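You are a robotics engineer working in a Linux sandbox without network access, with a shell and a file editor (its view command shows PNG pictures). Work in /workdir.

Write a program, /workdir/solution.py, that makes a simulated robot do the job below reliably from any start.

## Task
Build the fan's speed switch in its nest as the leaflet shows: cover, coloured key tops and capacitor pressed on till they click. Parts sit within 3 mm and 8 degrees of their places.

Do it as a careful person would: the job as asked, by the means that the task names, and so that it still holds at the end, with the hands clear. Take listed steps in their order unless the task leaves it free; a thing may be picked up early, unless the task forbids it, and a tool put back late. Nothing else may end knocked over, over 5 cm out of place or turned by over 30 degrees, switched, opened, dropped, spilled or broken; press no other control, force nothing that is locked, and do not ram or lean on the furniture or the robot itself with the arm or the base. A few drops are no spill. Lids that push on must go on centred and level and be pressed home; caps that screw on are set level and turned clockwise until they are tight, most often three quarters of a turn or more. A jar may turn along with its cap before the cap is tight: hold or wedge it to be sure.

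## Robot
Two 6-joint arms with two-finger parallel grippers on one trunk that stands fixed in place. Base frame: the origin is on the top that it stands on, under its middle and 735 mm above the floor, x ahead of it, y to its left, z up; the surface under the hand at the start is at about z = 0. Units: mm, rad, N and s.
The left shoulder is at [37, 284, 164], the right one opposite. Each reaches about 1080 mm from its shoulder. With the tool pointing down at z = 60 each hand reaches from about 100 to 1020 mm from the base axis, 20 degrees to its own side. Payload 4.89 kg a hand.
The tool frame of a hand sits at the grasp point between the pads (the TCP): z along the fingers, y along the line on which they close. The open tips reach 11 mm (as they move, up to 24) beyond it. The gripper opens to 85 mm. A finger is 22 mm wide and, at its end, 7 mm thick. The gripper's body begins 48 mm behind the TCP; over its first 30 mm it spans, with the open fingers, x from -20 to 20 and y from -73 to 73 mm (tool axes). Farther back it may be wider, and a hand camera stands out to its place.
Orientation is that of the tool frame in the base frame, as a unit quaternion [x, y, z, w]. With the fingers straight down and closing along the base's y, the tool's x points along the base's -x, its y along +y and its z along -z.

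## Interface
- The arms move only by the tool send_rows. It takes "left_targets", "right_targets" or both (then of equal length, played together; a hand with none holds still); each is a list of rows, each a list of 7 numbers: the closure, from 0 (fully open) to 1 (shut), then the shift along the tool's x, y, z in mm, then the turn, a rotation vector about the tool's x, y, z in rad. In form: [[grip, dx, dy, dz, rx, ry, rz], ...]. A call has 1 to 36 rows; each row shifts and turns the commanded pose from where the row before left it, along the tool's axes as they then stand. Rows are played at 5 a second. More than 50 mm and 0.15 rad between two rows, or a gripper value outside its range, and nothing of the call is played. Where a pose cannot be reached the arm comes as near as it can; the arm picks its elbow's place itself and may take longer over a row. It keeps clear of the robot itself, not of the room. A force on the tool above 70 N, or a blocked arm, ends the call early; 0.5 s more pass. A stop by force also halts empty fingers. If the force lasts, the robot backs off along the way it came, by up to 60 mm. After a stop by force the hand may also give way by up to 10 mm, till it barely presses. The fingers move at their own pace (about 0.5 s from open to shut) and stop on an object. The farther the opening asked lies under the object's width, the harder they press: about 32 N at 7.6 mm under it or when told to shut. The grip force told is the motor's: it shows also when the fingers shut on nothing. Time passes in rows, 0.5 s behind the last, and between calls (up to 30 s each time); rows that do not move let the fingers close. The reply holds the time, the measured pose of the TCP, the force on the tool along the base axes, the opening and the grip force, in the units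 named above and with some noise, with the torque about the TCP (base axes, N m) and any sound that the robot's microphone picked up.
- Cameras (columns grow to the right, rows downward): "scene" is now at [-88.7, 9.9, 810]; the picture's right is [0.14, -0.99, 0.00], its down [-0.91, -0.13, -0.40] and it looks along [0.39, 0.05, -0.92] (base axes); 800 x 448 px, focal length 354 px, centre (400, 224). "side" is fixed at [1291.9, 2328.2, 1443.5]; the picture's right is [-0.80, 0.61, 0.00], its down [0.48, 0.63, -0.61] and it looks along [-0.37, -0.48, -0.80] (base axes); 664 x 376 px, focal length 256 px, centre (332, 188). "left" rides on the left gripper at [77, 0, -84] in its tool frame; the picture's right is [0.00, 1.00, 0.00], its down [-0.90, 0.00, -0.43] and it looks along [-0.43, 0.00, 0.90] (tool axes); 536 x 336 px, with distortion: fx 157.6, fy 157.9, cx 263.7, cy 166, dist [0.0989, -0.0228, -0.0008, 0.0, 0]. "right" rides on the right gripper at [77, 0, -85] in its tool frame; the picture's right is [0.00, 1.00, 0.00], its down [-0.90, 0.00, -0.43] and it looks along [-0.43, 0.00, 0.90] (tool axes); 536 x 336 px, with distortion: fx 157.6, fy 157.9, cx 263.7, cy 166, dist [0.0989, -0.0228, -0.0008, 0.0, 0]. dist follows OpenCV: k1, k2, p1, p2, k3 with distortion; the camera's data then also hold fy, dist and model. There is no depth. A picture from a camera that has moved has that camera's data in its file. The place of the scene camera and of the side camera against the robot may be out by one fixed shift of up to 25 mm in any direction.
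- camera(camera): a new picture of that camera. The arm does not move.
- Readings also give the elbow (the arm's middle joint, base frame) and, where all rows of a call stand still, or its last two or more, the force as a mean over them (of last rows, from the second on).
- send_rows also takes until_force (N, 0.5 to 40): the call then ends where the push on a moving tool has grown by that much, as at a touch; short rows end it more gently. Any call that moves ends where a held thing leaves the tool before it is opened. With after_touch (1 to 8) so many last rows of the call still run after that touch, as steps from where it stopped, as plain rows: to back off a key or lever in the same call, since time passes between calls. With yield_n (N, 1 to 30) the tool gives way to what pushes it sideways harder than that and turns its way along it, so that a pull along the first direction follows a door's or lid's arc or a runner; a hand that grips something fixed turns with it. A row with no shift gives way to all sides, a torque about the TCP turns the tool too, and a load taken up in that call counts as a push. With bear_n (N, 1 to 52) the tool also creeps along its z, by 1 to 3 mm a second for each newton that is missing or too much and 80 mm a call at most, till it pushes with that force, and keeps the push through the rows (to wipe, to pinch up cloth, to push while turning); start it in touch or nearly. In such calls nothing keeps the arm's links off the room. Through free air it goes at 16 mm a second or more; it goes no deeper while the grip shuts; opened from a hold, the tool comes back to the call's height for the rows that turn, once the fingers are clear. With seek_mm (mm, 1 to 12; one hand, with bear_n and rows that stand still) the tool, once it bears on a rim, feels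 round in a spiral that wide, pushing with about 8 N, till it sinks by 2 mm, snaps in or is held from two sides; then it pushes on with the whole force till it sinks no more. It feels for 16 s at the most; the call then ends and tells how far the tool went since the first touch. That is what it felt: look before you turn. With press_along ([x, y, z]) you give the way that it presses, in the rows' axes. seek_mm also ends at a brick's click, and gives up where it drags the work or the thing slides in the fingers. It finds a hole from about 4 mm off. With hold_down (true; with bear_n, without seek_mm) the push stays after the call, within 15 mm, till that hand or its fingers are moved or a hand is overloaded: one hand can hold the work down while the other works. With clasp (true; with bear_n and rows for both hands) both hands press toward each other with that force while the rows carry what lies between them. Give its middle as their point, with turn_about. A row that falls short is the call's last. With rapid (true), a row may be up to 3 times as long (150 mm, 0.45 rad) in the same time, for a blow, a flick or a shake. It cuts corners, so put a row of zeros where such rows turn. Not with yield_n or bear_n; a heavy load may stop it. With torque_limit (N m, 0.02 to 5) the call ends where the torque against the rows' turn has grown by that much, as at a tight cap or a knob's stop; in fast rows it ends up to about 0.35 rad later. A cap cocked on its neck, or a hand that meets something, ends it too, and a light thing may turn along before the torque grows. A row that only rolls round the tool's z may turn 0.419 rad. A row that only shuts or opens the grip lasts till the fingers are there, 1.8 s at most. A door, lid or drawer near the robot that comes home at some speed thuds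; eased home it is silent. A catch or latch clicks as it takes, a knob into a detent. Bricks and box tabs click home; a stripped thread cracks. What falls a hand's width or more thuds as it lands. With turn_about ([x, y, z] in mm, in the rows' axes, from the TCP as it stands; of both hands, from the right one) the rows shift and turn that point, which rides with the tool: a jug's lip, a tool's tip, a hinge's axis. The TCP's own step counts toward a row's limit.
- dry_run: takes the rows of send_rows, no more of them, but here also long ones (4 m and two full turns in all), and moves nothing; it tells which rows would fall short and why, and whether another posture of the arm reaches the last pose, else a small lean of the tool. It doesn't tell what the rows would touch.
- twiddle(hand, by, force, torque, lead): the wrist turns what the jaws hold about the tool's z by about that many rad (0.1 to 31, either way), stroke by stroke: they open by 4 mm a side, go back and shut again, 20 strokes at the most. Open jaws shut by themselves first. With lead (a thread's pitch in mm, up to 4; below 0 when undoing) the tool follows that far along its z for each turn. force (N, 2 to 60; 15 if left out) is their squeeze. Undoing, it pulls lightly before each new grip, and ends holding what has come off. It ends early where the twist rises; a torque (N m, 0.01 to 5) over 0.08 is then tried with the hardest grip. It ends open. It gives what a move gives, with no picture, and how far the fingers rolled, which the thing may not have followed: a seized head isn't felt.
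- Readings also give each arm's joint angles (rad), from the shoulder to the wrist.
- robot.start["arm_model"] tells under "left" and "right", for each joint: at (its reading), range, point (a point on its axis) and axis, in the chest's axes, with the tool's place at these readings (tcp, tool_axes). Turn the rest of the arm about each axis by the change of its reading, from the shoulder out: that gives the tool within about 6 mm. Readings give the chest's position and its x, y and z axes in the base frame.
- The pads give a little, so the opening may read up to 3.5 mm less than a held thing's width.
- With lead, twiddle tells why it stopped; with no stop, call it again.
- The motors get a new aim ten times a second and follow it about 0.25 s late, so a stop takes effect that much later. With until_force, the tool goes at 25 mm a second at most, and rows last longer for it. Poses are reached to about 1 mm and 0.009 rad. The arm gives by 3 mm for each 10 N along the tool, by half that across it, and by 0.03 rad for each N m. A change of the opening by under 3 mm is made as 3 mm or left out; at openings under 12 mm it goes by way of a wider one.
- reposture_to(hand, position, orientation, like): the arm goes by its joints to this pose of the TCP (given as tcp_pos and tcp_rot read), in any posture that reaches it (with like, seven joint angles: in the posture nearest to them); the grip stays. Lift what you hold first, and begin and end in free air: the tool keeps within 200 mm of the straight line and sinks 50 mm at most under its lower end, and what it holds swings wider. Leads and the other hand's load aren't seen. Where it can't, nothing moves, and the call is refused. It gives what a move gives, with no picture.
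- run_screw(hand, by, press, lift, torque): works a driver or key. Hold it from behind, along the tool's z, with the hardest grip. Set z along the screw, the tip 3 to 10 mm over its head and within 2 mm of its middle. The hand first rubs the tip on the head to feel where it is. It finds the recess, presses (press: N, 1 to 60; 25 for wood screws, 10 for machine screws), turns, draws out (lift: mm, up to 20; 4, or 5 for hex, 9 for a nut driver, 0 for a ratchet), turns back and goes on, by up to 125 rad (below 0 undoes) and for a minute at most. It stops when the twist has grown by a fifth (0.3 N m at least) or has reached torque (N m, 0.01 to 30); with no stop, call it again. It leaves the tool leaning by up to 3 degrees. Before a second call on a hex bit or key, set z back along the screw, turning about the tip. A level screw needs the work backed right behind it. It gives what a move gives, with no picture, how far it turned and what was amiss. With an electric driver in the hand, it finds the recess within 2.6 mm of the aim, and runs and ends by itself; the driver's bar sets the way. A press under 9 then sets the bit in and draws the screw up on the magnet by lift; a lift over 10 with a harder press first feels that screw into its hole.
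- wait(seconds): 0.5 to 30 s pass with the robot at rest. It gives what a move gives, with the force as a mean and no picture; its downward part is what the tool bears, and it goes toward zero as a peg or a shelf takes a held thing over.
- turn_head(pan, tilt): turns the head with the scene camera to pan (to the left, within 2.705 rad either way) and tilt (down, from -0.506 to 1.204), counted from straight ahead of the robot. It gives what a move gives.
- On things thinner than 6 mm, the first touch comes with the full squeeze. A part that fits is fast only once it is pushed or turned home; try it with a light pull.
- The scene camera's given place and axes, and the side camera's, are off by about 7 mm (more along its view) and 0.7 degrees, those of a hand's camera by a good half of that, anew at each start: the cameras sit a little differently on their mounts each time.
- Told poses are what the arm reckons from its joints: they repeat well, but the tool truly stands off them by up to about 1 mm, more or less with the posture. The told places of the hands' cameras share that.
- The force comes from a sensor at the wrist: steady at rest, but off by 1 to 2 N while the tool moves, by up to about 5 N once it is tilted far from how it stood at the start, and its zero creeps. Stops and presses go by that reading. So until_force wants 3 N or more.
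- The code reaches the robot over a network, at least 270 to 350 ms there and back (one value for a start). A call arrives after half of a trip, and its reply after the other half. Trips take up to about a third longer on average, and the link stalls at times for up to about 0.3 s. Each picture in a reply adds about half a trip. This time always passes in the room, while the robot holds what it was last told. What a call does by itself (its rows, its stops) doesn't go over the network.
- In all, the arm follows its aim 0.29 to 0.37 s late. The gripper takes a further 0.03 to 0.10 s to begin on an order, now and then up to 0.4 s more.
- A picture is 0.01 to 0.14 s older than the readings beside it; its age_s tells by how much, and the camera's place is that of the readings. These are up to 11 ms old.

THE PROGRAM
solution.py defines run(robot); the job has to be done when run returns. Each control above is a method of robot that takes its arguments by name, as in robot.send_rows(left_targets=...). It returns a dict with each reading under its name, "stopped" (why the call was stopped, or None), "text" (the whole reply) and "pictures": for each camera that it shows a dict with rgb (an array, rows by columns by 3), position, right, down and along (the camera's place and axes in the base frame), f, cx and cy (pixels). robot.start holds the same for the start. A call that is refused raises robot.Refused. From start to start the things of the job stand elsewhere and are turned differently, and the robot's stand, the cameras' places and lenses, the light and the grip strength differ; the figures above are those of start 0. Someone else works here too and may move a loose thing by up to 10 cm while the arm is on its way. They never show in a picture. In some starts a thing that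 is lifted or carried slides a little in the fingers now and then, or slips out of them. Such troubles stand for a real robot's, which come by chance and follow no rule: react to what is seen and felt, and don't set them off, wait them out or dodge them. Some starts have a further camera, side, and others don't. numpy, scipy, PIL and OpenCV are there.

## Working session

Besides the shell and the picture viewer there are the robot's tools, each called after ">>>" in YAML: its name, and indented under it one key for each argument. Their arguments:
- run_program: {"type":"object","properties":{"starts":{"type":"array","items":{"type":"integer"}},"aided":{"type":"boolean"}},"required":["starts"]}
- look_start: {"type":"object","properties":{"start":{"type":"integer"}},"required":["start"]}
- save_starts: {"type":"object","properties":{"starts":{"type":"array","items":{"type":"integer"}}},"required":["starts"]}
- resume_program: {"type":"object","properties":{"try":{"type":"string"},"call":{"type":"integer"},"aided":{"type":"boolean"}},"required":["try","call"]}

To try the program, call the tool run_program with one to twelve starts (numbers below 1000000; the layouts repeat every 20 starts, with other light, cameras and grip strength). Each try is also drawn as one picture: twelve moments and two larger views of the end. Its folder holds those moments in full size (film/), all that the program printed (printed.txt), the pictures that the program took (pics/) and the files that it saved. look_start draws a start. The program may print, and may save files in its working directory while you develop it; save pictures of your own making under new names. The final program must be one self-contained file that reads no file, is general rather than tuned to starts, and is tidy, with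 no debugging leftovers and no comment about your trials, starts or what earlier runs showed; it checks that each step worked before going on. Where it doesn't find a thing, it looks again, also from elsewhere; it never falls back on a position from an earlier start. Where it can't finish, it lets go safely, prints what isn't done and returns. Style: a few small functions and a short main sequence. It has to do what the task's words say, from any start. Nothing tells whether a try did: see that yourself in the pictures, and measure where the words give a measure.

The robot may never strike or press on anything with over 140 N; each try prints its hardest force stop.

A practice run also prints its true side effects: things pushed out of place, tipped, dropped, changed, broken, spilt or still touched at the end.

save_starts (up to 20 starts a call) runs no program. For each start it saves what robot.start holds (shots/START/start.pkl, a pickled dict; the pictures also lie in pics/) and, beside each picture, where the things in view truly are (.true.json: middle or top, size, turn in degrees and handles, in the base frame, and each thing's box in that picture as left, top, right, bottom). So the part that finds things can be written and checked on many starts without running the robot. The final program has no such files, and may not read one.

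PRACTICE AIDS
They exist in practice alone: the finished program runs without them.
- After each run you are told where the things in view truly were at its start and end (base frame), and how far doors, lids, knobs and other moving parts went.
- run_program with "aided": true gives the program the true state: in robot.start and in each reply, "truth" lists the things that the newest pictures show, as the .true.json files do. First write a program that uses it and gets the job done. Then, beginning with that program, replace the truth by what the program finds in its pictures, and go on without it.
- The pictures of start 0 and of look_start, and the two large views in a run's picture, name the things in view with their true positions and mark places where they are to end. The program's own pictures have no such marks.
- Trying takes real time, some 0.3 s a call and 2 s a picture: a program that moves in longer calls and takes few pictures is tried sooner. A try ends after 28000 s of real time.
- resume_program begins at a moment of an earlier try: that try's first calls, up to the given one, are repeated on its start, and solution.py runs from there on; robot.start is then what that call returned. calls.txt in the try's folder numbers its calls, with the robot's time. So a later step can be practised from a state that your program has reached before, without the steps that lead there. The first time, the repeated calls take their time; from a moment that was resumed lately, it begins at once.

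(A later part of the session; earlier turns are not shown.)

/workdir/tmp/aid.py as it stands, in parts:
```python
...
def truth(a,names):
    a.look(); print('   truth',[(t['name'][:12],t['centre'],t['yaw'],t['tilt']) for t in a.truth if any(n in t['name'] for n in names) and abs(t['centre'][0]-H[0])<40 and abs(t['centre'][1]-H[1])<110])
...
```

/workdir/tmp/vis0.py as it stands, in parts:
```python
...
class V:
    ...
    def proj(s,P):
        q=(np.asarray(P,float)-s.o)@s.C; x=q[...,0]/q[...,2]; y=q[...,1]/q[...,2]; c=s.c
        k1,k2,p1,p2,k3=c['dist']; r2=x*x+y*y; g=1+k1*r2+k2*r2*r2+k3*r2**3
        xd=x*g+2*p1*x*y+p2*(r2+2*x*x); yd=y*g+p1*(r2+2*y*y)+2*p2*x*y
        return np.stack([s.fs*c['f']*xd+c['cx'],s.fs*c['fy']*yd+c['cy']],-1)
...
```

```bash
cd /workdir
cat > tmp/col.py <<'E'
exec(open('tmp/vis0.py').read())
T=pickle.load(open('tmp/truth.pkl','rb'))
import collections
S=collections.defaultdict(list)
def samp(v,P):
    uv=v.proj(P); ok=(uv[:,0]>3)&(uv[:,0]<532)&(uv[:,1]>3)&(uv[:,1]<205)&((P-v.o)@v.C[:,2]>50)
    if ok.sum()<len(P)*.3: return None
    u=np.round(uv[ok]).astype(int); return np.median(v.L[u[:,1],u[:,0]],0)
for s in range(20):
    d=glob.glob(f'runs/00[78]_start{s}')[0]; B=np.array([t['centre'] for t in T[s] if 'latch' in t['name']][0])-[70,190,7]
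    for f in sorted(glob.glob(d+'/*.pkl')):
        v=V(f,'tcp'); l=np.log(v.rgb.astype(float)+8); v.L=np.stack([l[...,0]-l[...,1],l[...,2]-l[...,1],l[...,1]],-1)
        g=np.mgrid[-150:150:10,-400:400:10].reshape(2,-1).T; P=B+np.c_[g,np.zeros(len(g))]; P=P[np.linalg.norm(P[:,:2]-v.o[:2],axis=1)<220]
        b=samp(v,P)
        if b is None: continue
        S['board'].append(b)
        g=np.mgrid[-230:-175:5,-200:200:10].reshape(2,-1).T; c=samp(v,B+np.c_[g,np.zeros(len(g))-12])
        if c is not None: S['table'].append(c-b)
        for t in T[s]+[dict(name='socket',centre=B+[0,-82,15],foot_top_z=[0,27]),dict(name='floor',centre=B+[0,0,5],foot_top_z=[0,17])]:
            p=np.array(t['centre'],float)
            if np.linalg.norm(p[:2]-v.o[:2])>170 or 'leaflet' in t['name'] or 'board' in t['name'] or 'housing' in t['name']: continue
            if 'top' in t['name'] or 'cover' in t['name'] or 'capac' in t['name']: p[2]=t['foot_top_z'][1]
            g=np.mgrid[-2:3:1,-2:3:1].reshape(2,-1).T; c=samp(v,p+np.c_[g,np.zeros(len(g))])
            if c is not None: S[t['name']].append(c-b)
for k,a in S.items():
    a=np.array(a); print(f'{k:16s}',len(a),np.percentile(a,5,0),np.median(a,0),np.percentile(a,95,0))
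E
python3 tmp/col.py
```

```text
board            160 [ 0.14 -0.4   4.8 ] [ 0.17 -0.31  5.03] [ 0.23 -0.26  5.28]
latch bar        35 [-0.09  0.01 -0.71] [-0.03  0.1  -0.32] [ 0.01  0.19 -0.01]
contact strip    35 [ 0.   -0.35 -0.52] [ 0.04 -0.14 -0.4 ] [0.1  0.01 0.03]
run capacitor    23 [-0.18  0.29 -0.77] [-0.17  0.3  -0.34] [-0.16  0.32  0.06]
table            88 [ 0.01 -0.   -0.73] [ 0.1   0.04 -0.56] [ 0.14  0.13 -0.08]
key spring       110 [-0.14  0.14 -0.68] [-0.11  0.23 -0.22] [-0.04  0.29  0.13]
floor            50 [-0.03  0.11 -1.36] [ 0.05  0.2  -0.7 ] [ 0.17  0.25 -0.47]
red key top      35 [ 0.29  0.06 -0.93] [ 0.76  0.15 -0.71] [ 0.85  0.2  -0.21]
yellow key top   26 [-0.09 -1.04 -0.04] [ 0.03 -0.88  0.13] [ 0.05 -0.1   0.19]
green key top    24 [-0.83 -0.24 -0.28] [-0.74 -0.21 -0.12] [-0.18  0.   -0.04]
switch cover     31 [-1.78  0.37  0.02] [-1.54  0.4   0.11] [-1.06  0.42  0.17]
key plunger      111 [-0.17  0.18 -0.79] [-0.15  0.27 -0.33] [-0.09  0.3  -0.06]
socket           29 [-0.16  0.21 -0.44] [-0.14  0.22  0.27] [-0.13  0.26  0.36]
white key top    27 [-0.18  0.25  0.26] [-0.16  0.27  0.4 ] [-0.14  0.31  0.45]
```

```bash
cd /workdir; ls; ls tmp runs; wc -l tmp/*.py
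```

```text
pics
runs
shots
solution.py
start0
tmp
runs:
002_start0
003_start0
004_start0
005_start0
006_start0
007_start0
007_start1
007_start2
007_start3
007_start4
007_start5
007_start6
007_start7
007_start8
007_start9
008_start10
008_start11
008_start12
008_start13
008_start14
008_start15
008_start16
008_start17
008_start18
008_start19
009_start16
010_start16
011_start16
012_start16

tmp:
a.png
aid.py
b.png
ba.py
col.py
lib0.py
lib1.py
list.py
m0.png
m1.png
mont.py
sw.py
truth.pkl
vis0.py
   81 tmp/aid.py
   16 tmp/ba.py
   26 tmp/col.py
   42 tmp/lib0.py
   60 tmp/lib1.py
    7 tmp/list.py
   14 tmp/mont.py
   12 tmp/sw.py
   42 tmp/vis0.py
  300 total
```

```bash
cd /workdir; cat tmp/lib1.py; cat tmp/aid.py; cat tmp/vis0.py; cat tmp/ba.py; cat tmp/mont.py
```

```text
import numpy as np, cv2, pickle, time
from scipy.spatial.transform import Rotation as Rot
np.set_printoptions(suppress=True,precision=2,linewidth=160)
DOWN = np.diag([-1.0, 1.0, -1.0])
UP=np.array([0,0,1.])
def down(yaw=0.0, pitch=0.0):
    return Rot.from_euler('z', yaw, degrees=True).as_matrix() @ DOWN @ Rot.from_euler('y', pitch, degrees=True).as_matrix()
class Arm:
    def __init__(s, robot, name):
        s.robot, s.name = robot, name
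        s.take(robot.start); s.cp, s.cR = s.p, s.R
        s.grip = 1.0 if robot.start[name+'_finger_force']>5 else max(0,1-s.gap/85)
    def take(s, r):
        s.r = r
        s.p = np.array(r[s.name+'_tcp_pos'], float)
        s.R = Rot.from_quat(r[s.name+'_tcp_rot']).as_matrix()
        s.f = np.array(r[s.name+'_ft_force'], float)
        s.gap = r[s.name+'_finger_gap']
        return r
    def send(s, rows, **kw):
        r=s.take(s.robot.send_rows(**{s.name+'_targets': [[float(x) for x in r] for r in rows]}, **kw))
        for w in rows:
            s.cp=s.cp+s.cR@np.array(w[1:4],float); s.cR=s.cR@Rot.from_rotvec(w[4:]).as_matrix()
        extra=[l for l in r['text'].split('\n') if not l.startswith(('t:','left_','right_','chest','head','left joints','right joints'))]
        if extra: print('   >>',extra)
        if r['stopped'] or extra or kw.get('bear_n') or np.linalg.norm(s.cp-s.p)>1.5: s.cp,s.cR=s.p,s.R
        return r
    def rows(s, p, R, step=40, turn=0.14):
        p0, R0 = s.cp, s.cR
        rv = Rot.from_matrix(R0.T @ R).as_rotvec()
        n = int(max(1, np.ceil(np.linalg.norm(p-p0)/step), np.ceil(np.linalg.norm(rv)/turn)))
        return [[s.grip, *((R0 @ Rot.from_rotvec(rv*i/n).as_matrix()).T @ (p-p0)/n), *(rv/n)] for i in range(n)]
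    def go(s, p, R=None, step=40, **kw):
        R = s.cR if R is None else R
        rows = s.rows(np.array(p, float), R, step)
        for i in range(0, len(rows), 36):
            r = s.send(rows[i:i+36], **kw)
            if r['stopped']: break
        return r
    def fine(s,p,R=None):
        p=np.array(p,float); s.go(p+3*UP,R)
        for k in range(4):
            s.go(p); e=s.p-p; e[2]=0
            s.cp=s.cp+e
            if np.abs(e).max()<.25: break
            s.go(p+3*UP)
    def jaws(s, gap):
        s.grip = float(np.clip(1-gap/85,0,1))
        return s.send([[s.grip,0,0,0,0,0,0]])
    def rest(s,t=.5):
        s.take(s.robot.wait(seconds=t)); return s.f
    def look(s, tag=None):
        r = s.robot.camera(camera=s.name)
        pic = r['pictures'][s.name]
        if tag: pickle.dump(dict(pic=pic, r=s.r, p=s.p, R=s.R, truth=r.get('truth')), open(tag+'.pkl','wb')); cv2.imwrite(tag+'.png', pic['rgb'][:,:,::-1])
        s.truth=r.get('truth')
        return pic
def aim(target, dist, Rt, ang):
    a=np.radians(ang); d=Rt@np.array([np.sin(a),0,np.cos(a)])
    return np.array(target)-d*dist-Rt@np.array([77,0,-84.])
import numpy as np, cv2, pickle, time
from scipy.spatial.transform import Rotation as Rot
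np.set_printoptions(suppress=True,precision=2,linewidth=160)
DOWN = np.diag([-1.0, 1.0, -1.0])
UP=np.array([0,0,1.])
def down(yaw=0.0, pitch=0.0):
    return Rot.from_euler('z', yaw, degrees=True).as_matrix() @ DOWN @ Rot.from_euler('y', pitch, degrees=True).as_matrix()
class Arm:
    def __init__(s, robot, name):
        s.robot, s.name = robot, name
        s.take(robot.start); s.cp, s.cR = s.p, s.R
        s.grip = 1.0 if robot.start[name+'_finger_force']>5 else max(0,1-s.gap/85)
    def take(s, r):
        s.r = r
        s.p = np.array(r[s.name+'_tcp_pos'], float)
        s.R = Rot.from_quat(r[s.name+'_tcp_rot']).as_matrix()
        s.f = np.array(r[s.name+'_ft_force'], float)
        s.gap = r[s.name+'_finger_gap']
        return r
    def send(s, rows, **kw):
        r=s.take(s.robot.send_rows(**{s.name+'_targets': [[float(x) for x in r] for r in rows]}, **kw))
        for w in rows:
            s.cp=s.cp+s.cR@np.array(w[1:4],float); s.cR=s.cR@Rot.from_rotvec(w[4:]).as_matrix()
        extra=[l for l in r['text'].split('\n') if not l.startswith(('t:','left_','right_','chest','head','left joints','right joints'))]
        if extra: print('   >>',extra)
        if r['stopped'] or extra or kw.get('bear_n') or np.linalg.norm(s.cp-s.p)>1.5: s.cp,s.cR=s.p,s.R
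        return r
    def rows(s, p, R, step=40, turn=0.14):
        p0, R0 = s.cp, s.cR
        rv = Rot.from_matrix(R0.T @ R).as_rotvec()
        n = int(max(1, np.ceil(np.linalg.norm(p-p0)/step), np.ceil(np.linalg.norm(rv)/turn)))
        return [[s.grip, *((R0 @ Rot.from_rotvec(rv*i/n).as_matrix()).T @ (p-p0)/n), *(rv/n)] for i in range(n)]
    def go(s, p, R=None, step=40, **kw):
        R = s.cR if R is None else R
        rows = s.rows(np.array(p, float), R, step)
        for i in range(0, len(rows), 36):
            r = s.send(rows[i:i+36], **kw)
            if r['stopped']: break
        return r
    def fine(s,p,R=None):
        p=np.array(p,float); s.go(p+3*UP,R)
        for k in range(4):
            s.go(p); e=s.p-p; e[2]=0
            s.cp=s.cp+e
            if np.abs(e).max()<.25: break
            s.go(p+3*UP)
    def jaws(s, gap):
        s.grip = float(np.clip(1-gap/85,0,1))
        return s.send([[s.grip,0,0,0,0,0,0]])
    def rest(s,t=.5):
        s.take(s.robot.wait(seconds=t)); return s.f
    def look(s, tag=None):
        r = s.robot.camera(camera=s.name)
        pic = r['pictures'][s.name]
        if tag: pickle.dump(dict(pic=pic, r=s.r, p=s.p, R=s.R, truth=r.get('truth')), open(tag+'.pkl','wb')); cv2.imwrite(tag+'.png', pic['rgb'][:,:,::-1])
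        s.truth=r.get('truth')
        return pic
def aim(target, dist, Rt, ang):
    a=np.radians(ang); d=Rt@np.array([np.sin(a),0,np.cos(a)])
    return np.array(target)-d*dist-Rt@np.array([77,0,-84.])
H=np.array([360,50,0.])
def st(a,tag): print(tag,a.p,'F',a.rest(),'gap',a.gap)
def truth(a,names):
    a.look(); print('   truth',[(t['name'][:12],t['centre'],t['yaw'],t['tilt']) for t in a.truth if any(n in t['name'] for n in names) and abs(t['centre'][0]-H[0])<40 and abs(t['centre'][1]-H[1])<110])
def pick(a,pt,T,gap,depth,grip=0):
    p=np.array(pt,float)-T[:,2]*depth
    a.go([a.cp[0],a.cp[1],max(a.cp[2],100)]); a.go([p[0],p[1],100],T); a.jaws(gap); a.fine(p+[0,0,20]); a.go(p); r=a.jaws(grip); print('picked',a.gap,r[a.name+'_finger_force'],a.f); a.go([p[0],p[1],100])
def insert(a,p,T,above,tag,force=4,extra=1.0):
    p=np.array(p,float); a.go([p[0],p[1],100],T); a.fine(p+[0,0,above]); a.look(tag+'_hover'); f0=a.rest()
    for dx,dy in [(0,0),(.8,0),(0,.8),(-.8,0),(0,-.8),(.8,.8),(-.8,.8),(-.8,-.8),(.8,-.8)]:
        if dx or dy: a.fine(p+[dx,dy,above])
        r=a.go(p+[dx,dy,-extra],step=1.5,until_force=force); print(tag,(dx,dy),'left',(a.p-p),'F',a.rest()-f0)
        if a.p[2]-p[2]<2: break
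def release(a,gap):
    a.jaws(gap); a.go([a.cp[0],a.cp[1],a.cp[2]+25],step=8); a.go([a.cp[0],a.cp[1],100])
def park(a): a.go([a.cp[0],a.cp[1],max(a.cp[2],120)]); a.go([400,380 if a.name=='left' else -380,250],down())
def stage(a,xy,z,depth,gap,to):
    s=1 if a.name=='left' else -1
    az=np.degrees(np.arctan2(xy[1]-420*s,xy[0]-60)); T=down(az,20)
    pick(a,[*xy,z],T,gap,depth); T=down(0,20); p=np.array([*to,z])-T[:,2]*depth
    a.go([p[0],p[1],100],T); a.fine(p+[0,0,5]); a.go(p); release(a,gap)
import numpy as np, cv2, pickle, glob
from scipy.spatial.transform import Rotation as Rot
from scipy.optimize import least_squares
np.set_printoptions(suppress=True,precision=2,linewidth=160)
class V:
    def __init__(s,f,use='cam'):
        d=pickle.load(open(f,'rb')); s.d=d; c=s.c=d['pic']; s.rgb=c['rgb']; s.name=f.split('/')[-1][:-4]
        C=np.array([c['right'],c['down'],c['along']]).T; s.C0=Rot.from_matrix(C).as_matrix(); s.o0=np.array(c['position'],float)
        M=Rot.from_euler('xyz',[-25.5,0,90],degrees=True).as_matrix()
        s.R=s.C0@M.T; s.p=d['p']
        if use=='tcp': s.o0=s.p+s.R@np.array([76.6,0,-84.7])
        s.cal(np.zeros(6))
    def cal(s,x):
        s.o=s.o0+s.R@x[:3]; s.C=s.C0@Rot.from_rotvec(np.radians(x[3:6])).as_matrix(); s.fs=1+(x[6]/100 if len(x)>6 else 0)
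    def proj(s,P):
        q=(np.asarray(P,float)-s.o)@s.C; x=q[...,0]/q[...,2]; y=q[...,1]/q[...,2]; c=s.c
        k1,k2,p1,p2,k3=c['dist']; r2=x*x+y*y; g=1+k1*r2+k2*r2*r2+k3*r2**3
        xd=x*g+2*p1*x*y+p2*(r2+2*x*x); yd=y*g+p1*(r2+2*y*y)+2*p2*x*y
        return np.stack([s.fs*c['f']*xd+c['cx'],s.fs*c['fy']*yd+c['cy']],-1)
    def ortho(s,o,ex,ey,w,h,res,interp=cv2.INTER_CUBIC):
        u,v=np.meshgrid((np.arange(int(w/res))+.5)*res-w/2,(np.arange(int(h/res))+.5)*res-h/2)
        uv=s.proj(np.array(o)+u[...,None]*np.array(ex)+v[...,None]*np.array(ey)).astype(np.float32)
        return cv2.remap(s.rgb,uv[...,0],uv[...,1],interp)
def holes(v):
    res=.25; o=np.array([310,-84,25.]); im=v.ortho(o,[1,0,0],[0,1,0],60,40,res).astype(float).mean(2)
    bh=cv2.morphologyEx(im,cv2.MORPH_BLACKHAT,cv2.getStructuringElement(cv2.MORPH_ELLIPSE,(27,27)))
    g=cv2.GaussianBlur(bh,(0,0),4); out=[]
    for k in range(2):
        j,i=np.unravel_index(g.argmax(),g.shape); cv2.circle(g,(int(i),int(j)),40,0,-1)
        yy,xx=np.mgrid[:g.shape[0],:g.shape[1]]; w=np.clip(bh-.25*bh[j,i],0,None)*((xx-i)**2+(yy-j)**2<14**2)
        out.append(o+[((w*xx).sum()/w.sum()+.5)*res-30,((w*yy).sum()/w.sum()+.5)*res-20,0])
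    out.sort(key=lambda p:p[0]); return np.array(out)
def grid(im,o0,o1,w,h,res,step=10,flip0=1,flip1=1):
    im=np.ascontiguousarray(im)
    for a in np.arange(np.ceil((o0-w/2)/step)*step,o0+w/2,step):
        x=int(round((flip0*(a-o0)+w/2)/res-.5)); cv2.line(im,(x,0),(x,6),(0,255,0),1); cv2.putText(im,str(int(a)),(x-10,18),0,.4,(0,255,0),1)
        for b in np.arange(np.ceil((o1-h/2)/step)*step,o1+h/2,step):
            y=int(round((flip1*(b-o1)+h/2)/res-.5)); cv2.circle(im,(x,y),1,(0,255,0),-1)
    for b in np.arange(np.ceil((o1-h/2)/step)*step,o1+h/2,step):
        y=int(round((flip1*(b-o1)+h/2)/res-.5)); cv2.putText(im,str(int(b)),(0,y+4),0,.4,(0,255,0),1)
    return im
def gam(im,g=.6): return (255*(np.clip(im,0,255)/255.)**g).astype(np.uint8)
exec(open('tmp/vis0.py').read())
for use in ['cam','tcp']:
    vs=[V(f,use) for f in sorted(glob.glob('runs/003_start0/hous*.pkl'))]
    obs=[]
    for v in vs:
        h=holes(v); ok=abs(np.linalg.norm(h[0]-h[1])-18)<2
        if use=='cam': print(v.name,h.ravel(),ok)
        if ok: obs.append((v,v.proj(h)))
    def res(x):
        out=[]
        for v,uv in obs:
            v.cal(x[6:]); out.append((v.proj(x[:6].reshape(2,3))-uv).ravel())
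        return np.concatenate(out+[x[6:9]*0.02,x[9:12]*.1])
    r=least_squares(res,np.r_[301,-84,25,319,-84,25,np.zeros(6)],loss='soft_l1')
    print(use,r.x,np.sqrt(np.mean(r.fun**2))); print(r.fun[:-6].reshape(-1,4))
    print(np.sqrt(np.diag(np.linalg.inv(r.jac.T@r.jac)))*np.sqrt(np.mean(r.fun**2)))
import cv2,numpy as np,sys
# mont.py out cols scale [crop x0,y0,x1,y1|-] [rot] files...
out,cols,sc,crop,rot=sys.argv[1],int(sys.argv[2]),float(sys.argv[3]),sys.argv[4],int(sys.argv[5])
ims=[]
for f in sys.argv[6:]:
    im=cv2.imread(f)
    if crop!='-':
        x0,y0,x1,y1=map(int,crop.split(',')); im=im[y0:y1,x0:x1]
    if rot: im=im[::-1,::-1]
    im=cv2.resize(im,None,fx=sc,fy=sc,interpolation=cv2.INTER_CUBIC if sc>1 else cv2.INTER_AREA)
    cv2.putText(im,f.split('/')[-1][:-4],(3,14),0,0.5,(0,255,255),1)
    ims.append(im)
while len(ims)%cols: ims.append(ims[0]*0)
cv2.imwrite(out,np.vstack([np.hstack(ims[i:i+cols]) for i in range(0,len(ims),cols)]))
```

```bash
cd /workdir; ls runs/007_start0 runs/009_start16 runs/010_start16 runs/011_start16 runs/012_start16 runs/002_start0 runs/005_start0 runs/003_start0 | head -220; python3 tmp/mont.py tmp/m0.png 2 1.4 0,0,536,230 0 runs/008_start12/left{0,1,2,3}.png runs/008_start12/right{0,1,2,3}.png
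```

```text
runs/002_start0:
calls.txt
cap0.pkl
cap0.png
cap1.pkl
cap1.png
cap2.pkl
cap2.png
cover.pkl
cover.png
film
film.png
hous0.pkl
hous0.png
hous1.pkl
hous1.png
hous2.pkl
hous2.png
hous3.pkl
hous3.png
l_over.pkl
l_over.png
leaf0.pkl
leaf0.png
leaf1.pkl
leaf1.png
leaf2.pkl
leaf2.png
leaf3.pkl
leaf3.png
leaf4.pkl
leaf4.png
leaf5.pkl
leaf5.png
pics
plunger.pkl
plunger.png
printed.txt
r_over.pkl
r_over.png
solution.py
spring.pkl
spring.png
strip0.pkl
strip0.png
strip1.pkl
strip1.png

runs/003_start0:
calls.txt
film
film.png
grip100.pkl
grip100.png
grip20.pkl
grip20.png
grip40.pkl
grip40.png
grip60.pkl
grip60.png
grip70.pkl
grip70.png
grip80.pkl
grip80.png
grip85.pkl
grip85.png
grip90.pkl
grip90.png
grip95.pkl
grip95.png
hous00.pkl
hous00.png
hous01.pkl
hous01.png
hous02.pkl
hous02.png
hous03.pkl
hous03.png
hous04.pkl
hous04.png
hous05.pkl
hous05.png
hous06.pkl
hous06.png
hous07.pkl
hous07.png
hous08.pkl
hous08.png
hous09.pkl
hous09.png
hous10.pkl
hous10.png
hous11.pkl
hous11.png
hous12.pkl
hous12.png
hous13.pkl
hous13.png
pics
printed.txt
solution.py

runs/005_start0:
calls.txt
cover_end.pkl
cover_end.png
cover_own.pkl
cover_own.png
cover_under.pkl
cover_under.png
film
film.png
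key_own.pkl
key_own.png
key_side.pkl
key_side.png
key_under.pkl
key_under.png
leaf0.pkl
leaf0.png
leaf1.pkl
leaf1.png
leaf2.pkl
leaf2.png
leaf3.pkl
leaf3.png
leaf4.pkl
leaf4.png
leaf5.pkl
leaf5.png
pics
plunger_own.pkl
plunger_own.png
plunger_side.pkl
plunger_side.png
plunger_under.pkl
plunger_under.png
printed.txt
solution.py

runs/007_start0:
calls.txt
film
film.png
left0.pkl
left0.png
left1.pkl
left1.png
left2.pkl
left2.png
left3.pkl
left3.png
pics
printed.txt
right0.pkl
right0.png
right1.pkl
right1.png
right2.pkl
right2.png
right3.pkl
right3.png
solution.py

runs/009_start16:
calls.txt
film
film.png
pics
plunger0_hover.pkl
plunger0_hover.png
plunger1_hover.pkl
plunger1_hover.png
plunger2_hover.pkl
plunger2_hover.png
plunger3_hover.pkl
plunger3_hover.png
printed.txt
side.pkl
side.png
solution.py
spring0_hover.pkl
spring0_hover.png
spring1_hover.pkl
spring1_hover.png
spring2_hover.pkl
spring2_hover.png
spring3_hover.pkl
spring3_hover.png
strip375_hover.pkl
strip375_hover.png
strip430_hover.pkl
strip430_hover.png

runs/010_start16:
calls.txt
cap.pkl
cap.png
cover_hover.pkl
cover_hover.png
film
film.png
key0_hover.pkl
key0_hover.png
key1_hover.pkl
key1_hover.png
key2_hover.pkl
key2_hover.png
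key3_hover.pkl
key3_hover.png
pics
printed.txt
side.pkl
side.png
solution.py

runs/011_start16:
calls.txt
film
film.png
```

View /workdir/tmp/m0.png

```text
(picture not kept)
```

```bash
cd /workdir; python3 -c "
import pickle
T=pickle.load(open('tmp/truth.pkl','rb'))
print(T[12][0].keys())
for t in T[12]: print(t)
"
```

```text
dict_keys(['name', 'centre', 'size', 'yaw', 'tilt', 'foot_top_z'])
{'name': 'latch bar', 'centre': [430.0, 140.0, 19.0], 'size': [105.0, 2.0, 14.0], 'yaw': -90.0, 'tilt': 0, 'foot_top_z': [12.0, 26.0]}
{'name': 'contact strip', 'centre': [375.0, 140.0, 19.0], 'size': [105.0, 2.0, 14.0], 'yaw': -90.0, 'tilt': 0, 'foot_top_z': [12.0, 26.0]}
{'name': 'key spring', 'centre': [278.0, 288.0, 24.0], 'size': [10.0, 10.0, 24.0], 'yaw': -111.0, 'tilt': 0, 'foot_top_z': [12.0, 36.0]}
{'name': 'key plunger', 'centre': [286.0, -412.0, 29.0], 'size': [16.0, 15.0, 34.0], 'yaw': -154.0, 'tilt': 0, 'foot_top_z': [12.0, 46.0]}
{'name': 'key plunger', 'centre': [202.0, -233.0, 29.0], 'size': [16.0, 15.0, 34.0], 'yaw': 47.0, 'tilt': 0, 'foot_top_z': [12.0, 46.0]}
{'name': 'key spring', 'centre': [276.0, 171.0, 24.0], 'size': [10.0, 10.0, 24.0], 'yaw': -139.0, 'tilt': 0, 'foot_top_z': [12.0, 36.0]}
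{'name': 'key spring', 'centre': [291.0, 122.0, 24.0], 'size': [10.0, 10.0, 24.0], 'yaw': -50.0, 'tilt': 0, 'foot_top_z': [12.0, 36.0]}
{'name': 'red key top', 'centre': [496.0, -200.0, 19.0], 'size': [19.0, 19.0, 13.0], 'yaw': 76.0, 'tilt': 0, 'foot_top_z': [12.0, 25.0]}
{'name': 'white key top', 'centre': [445.0, -151.0, 19.0], 'size': [19.0, 19.0, 13.0], 'yaw': 52.0, 'tilt': 0, 'foot_top_z': [12.0, 25.0]}
{'name': 'yellow key top', 'centre': [483.0, -284.0, 19.0], 'size': [19.0, 19.0, 13.0], 'yaw': 3.0, 'tilt': 0, 'foot_top_z': [12.0, 25.0]}
{'name': 'green key top', 'centre': [363.0, -295.0, 19.0], 'size': [19.0, 19.0, 13.0], 'yaw': 21.0, 'tilt': 0, 'foot_top_z': [12.0, 25.0]}
{'name': 'switch cover', 'centre': [448.0, -387.0, 25.0], 'size': [112.0, 50.0, 26.0], 'yaw': -131.0, 'tilt': 0, 'foot_top_z': [12.0, 39.0]}
{'name': 'run capacitor', 'centre': [505.0, 200.0, 20.0], 'size': [16.0, 36.0, 34.0], 'yaw': -40.0, 'tilt': 90, 'foot_top_z': [12.0, 28.0]}
{'name': 'speed switch board', 'centre': [360.0, -50.0, 11.0], 'size': [840.0, 320.0, 22.0], 'yaw': -90.0, 'tilt': 0, 'foot_top_z': [0.0, 22.0]}
{'name': 'switch housing', 'centre': [360.0, -70.0, 29.0], 'size': [152.0, 50.0, 34.0], 'yaw': -90.0, 'tilt': 0, 'foot_top_z': [12.0, 46.0]}
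{'name': 'speed switch leaflet', 'centre': [634.0, -69.0, 133.0], 'size': [420.0, 193.0, 265.0], 'yaw': -90.0, 'tilt': 0, 'foot_top_z': [0.0, 265.0]}
{'name': 'key spring', 'centre': [227.0, 244.0, 24.0], 'size': [10.0, 10.0, 24.0], 'yaw': -58.0, 'tilt': 0, 'foot_top_z': [12.0, 36.0]}
{'name': 'key plunger', 'centre': [280.0, -198.0, 29.0], 'size': [16.0, 15.0, 34.0], 'yaw': 42.0, 'tilt': 0, 'foot_top_z': [12.0, 46.0]}
{'name': 'key plunger', 'centre': [201.0, -382.0, 29.0], 'size': [16.0, 15.0, 34.0], 'yaw': 106.0, 'tilt': 0, 'foot_top_z': [12.0, 46.0]}
```

```bash
cd /workdir; python3 tmp/mont.py tmp/m0.png 3 2 130,10,400,230 0 runs/003_start0/hous0{0,1,2,3,5,7}.png runs/009_start16/{strip375,spring1,plunger2}_hover.png runs/010_start16/{cover,key1}_hover.png runs/010_start16/cap.png; cat runs/011_start16/printed.txt | cut -c1-150 | head -70
```

```text
strip x 0:11.7 0.6:9.3 -0.6:11.8 1.2:12.0 -1.2:3.2 1.8:12.2 -1.8:3.3 2.4:5.4 -2.4:3.3
strip y 0:9.0 0.6:12.1 -0.6:11.7 1.2:12.2 -1.2:11.8 1.8:4.9 -1.8:-1.2 2.4:0.2 -2.4:-2.2
   >> ["stopped in row 11 (left hand): the force on the tool changed by as much as was asked; the commanded pose now lies on the row's line, as far al
s (0, 0) left [0.5 0.4 2. ] F [-0.3  0.2  1. ]
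   >> ["stopped in row 13 (left hand): the force on the tool changed by as much as was asked; the commanded pose now lies on the row's line, as far al
s (0.8, 0) left [0.9 0.2 2.1] F [0.  0.2 0.3]
   >> ["stopped in row 13 (left hand): the force on the tool changed by as much as was asked; the commanded pose now lies on the row's line, as far al
s (0, 0.8) left [0.2 0.9 1.6] F [0.3 0.1 0.2]
picked 10.3 29.9 [0.8 0.3 0.9]
spring x 0:4.1 0.6:3.9 -0.6:12.0 1.2:3.9 -1.2:11.4 1.8:4.0 -1.8:9.1 2.4:3.9 -2.4:3.9
spring y 0:4.7 0.6:12.6 -0.6:4.3 1.2:9.1 -1.2:4.9 1.8:4.9 -1.8:4.2 2.4:3.9 -2.4:4.0
   >> ["stopped in row 13 (left hand): the force on the tool changed by as much as was asked; the commanded pose now lies on the row's line, as far al
s (0, 0) left [-0.1  0.3  0.6] F [-0.2  0.2  0.2]
picked 10.0 29.5 [0.1 0.4 0.6]
plunger x 0:11.7 0.6:8.5 -0.6:9.5 1.2:2.5 -1.2:8.6 1.8:2.5 -1.8:2.8 2.4:2.5 -2.4:2.6
plunger y 0:9.0 0.6:11.8 -0.6:2.8 1.2:8.9 -1.2:2.7 1.8:2.8 -1.8:2.6 2.4:2.6 -2.4:2.6
   truth [('key plunger', [360.0, 86.0, 60.0], -38.0, 0), ('key spring', [360.0, 86.0, 29.0], -2.0, 0)]
```

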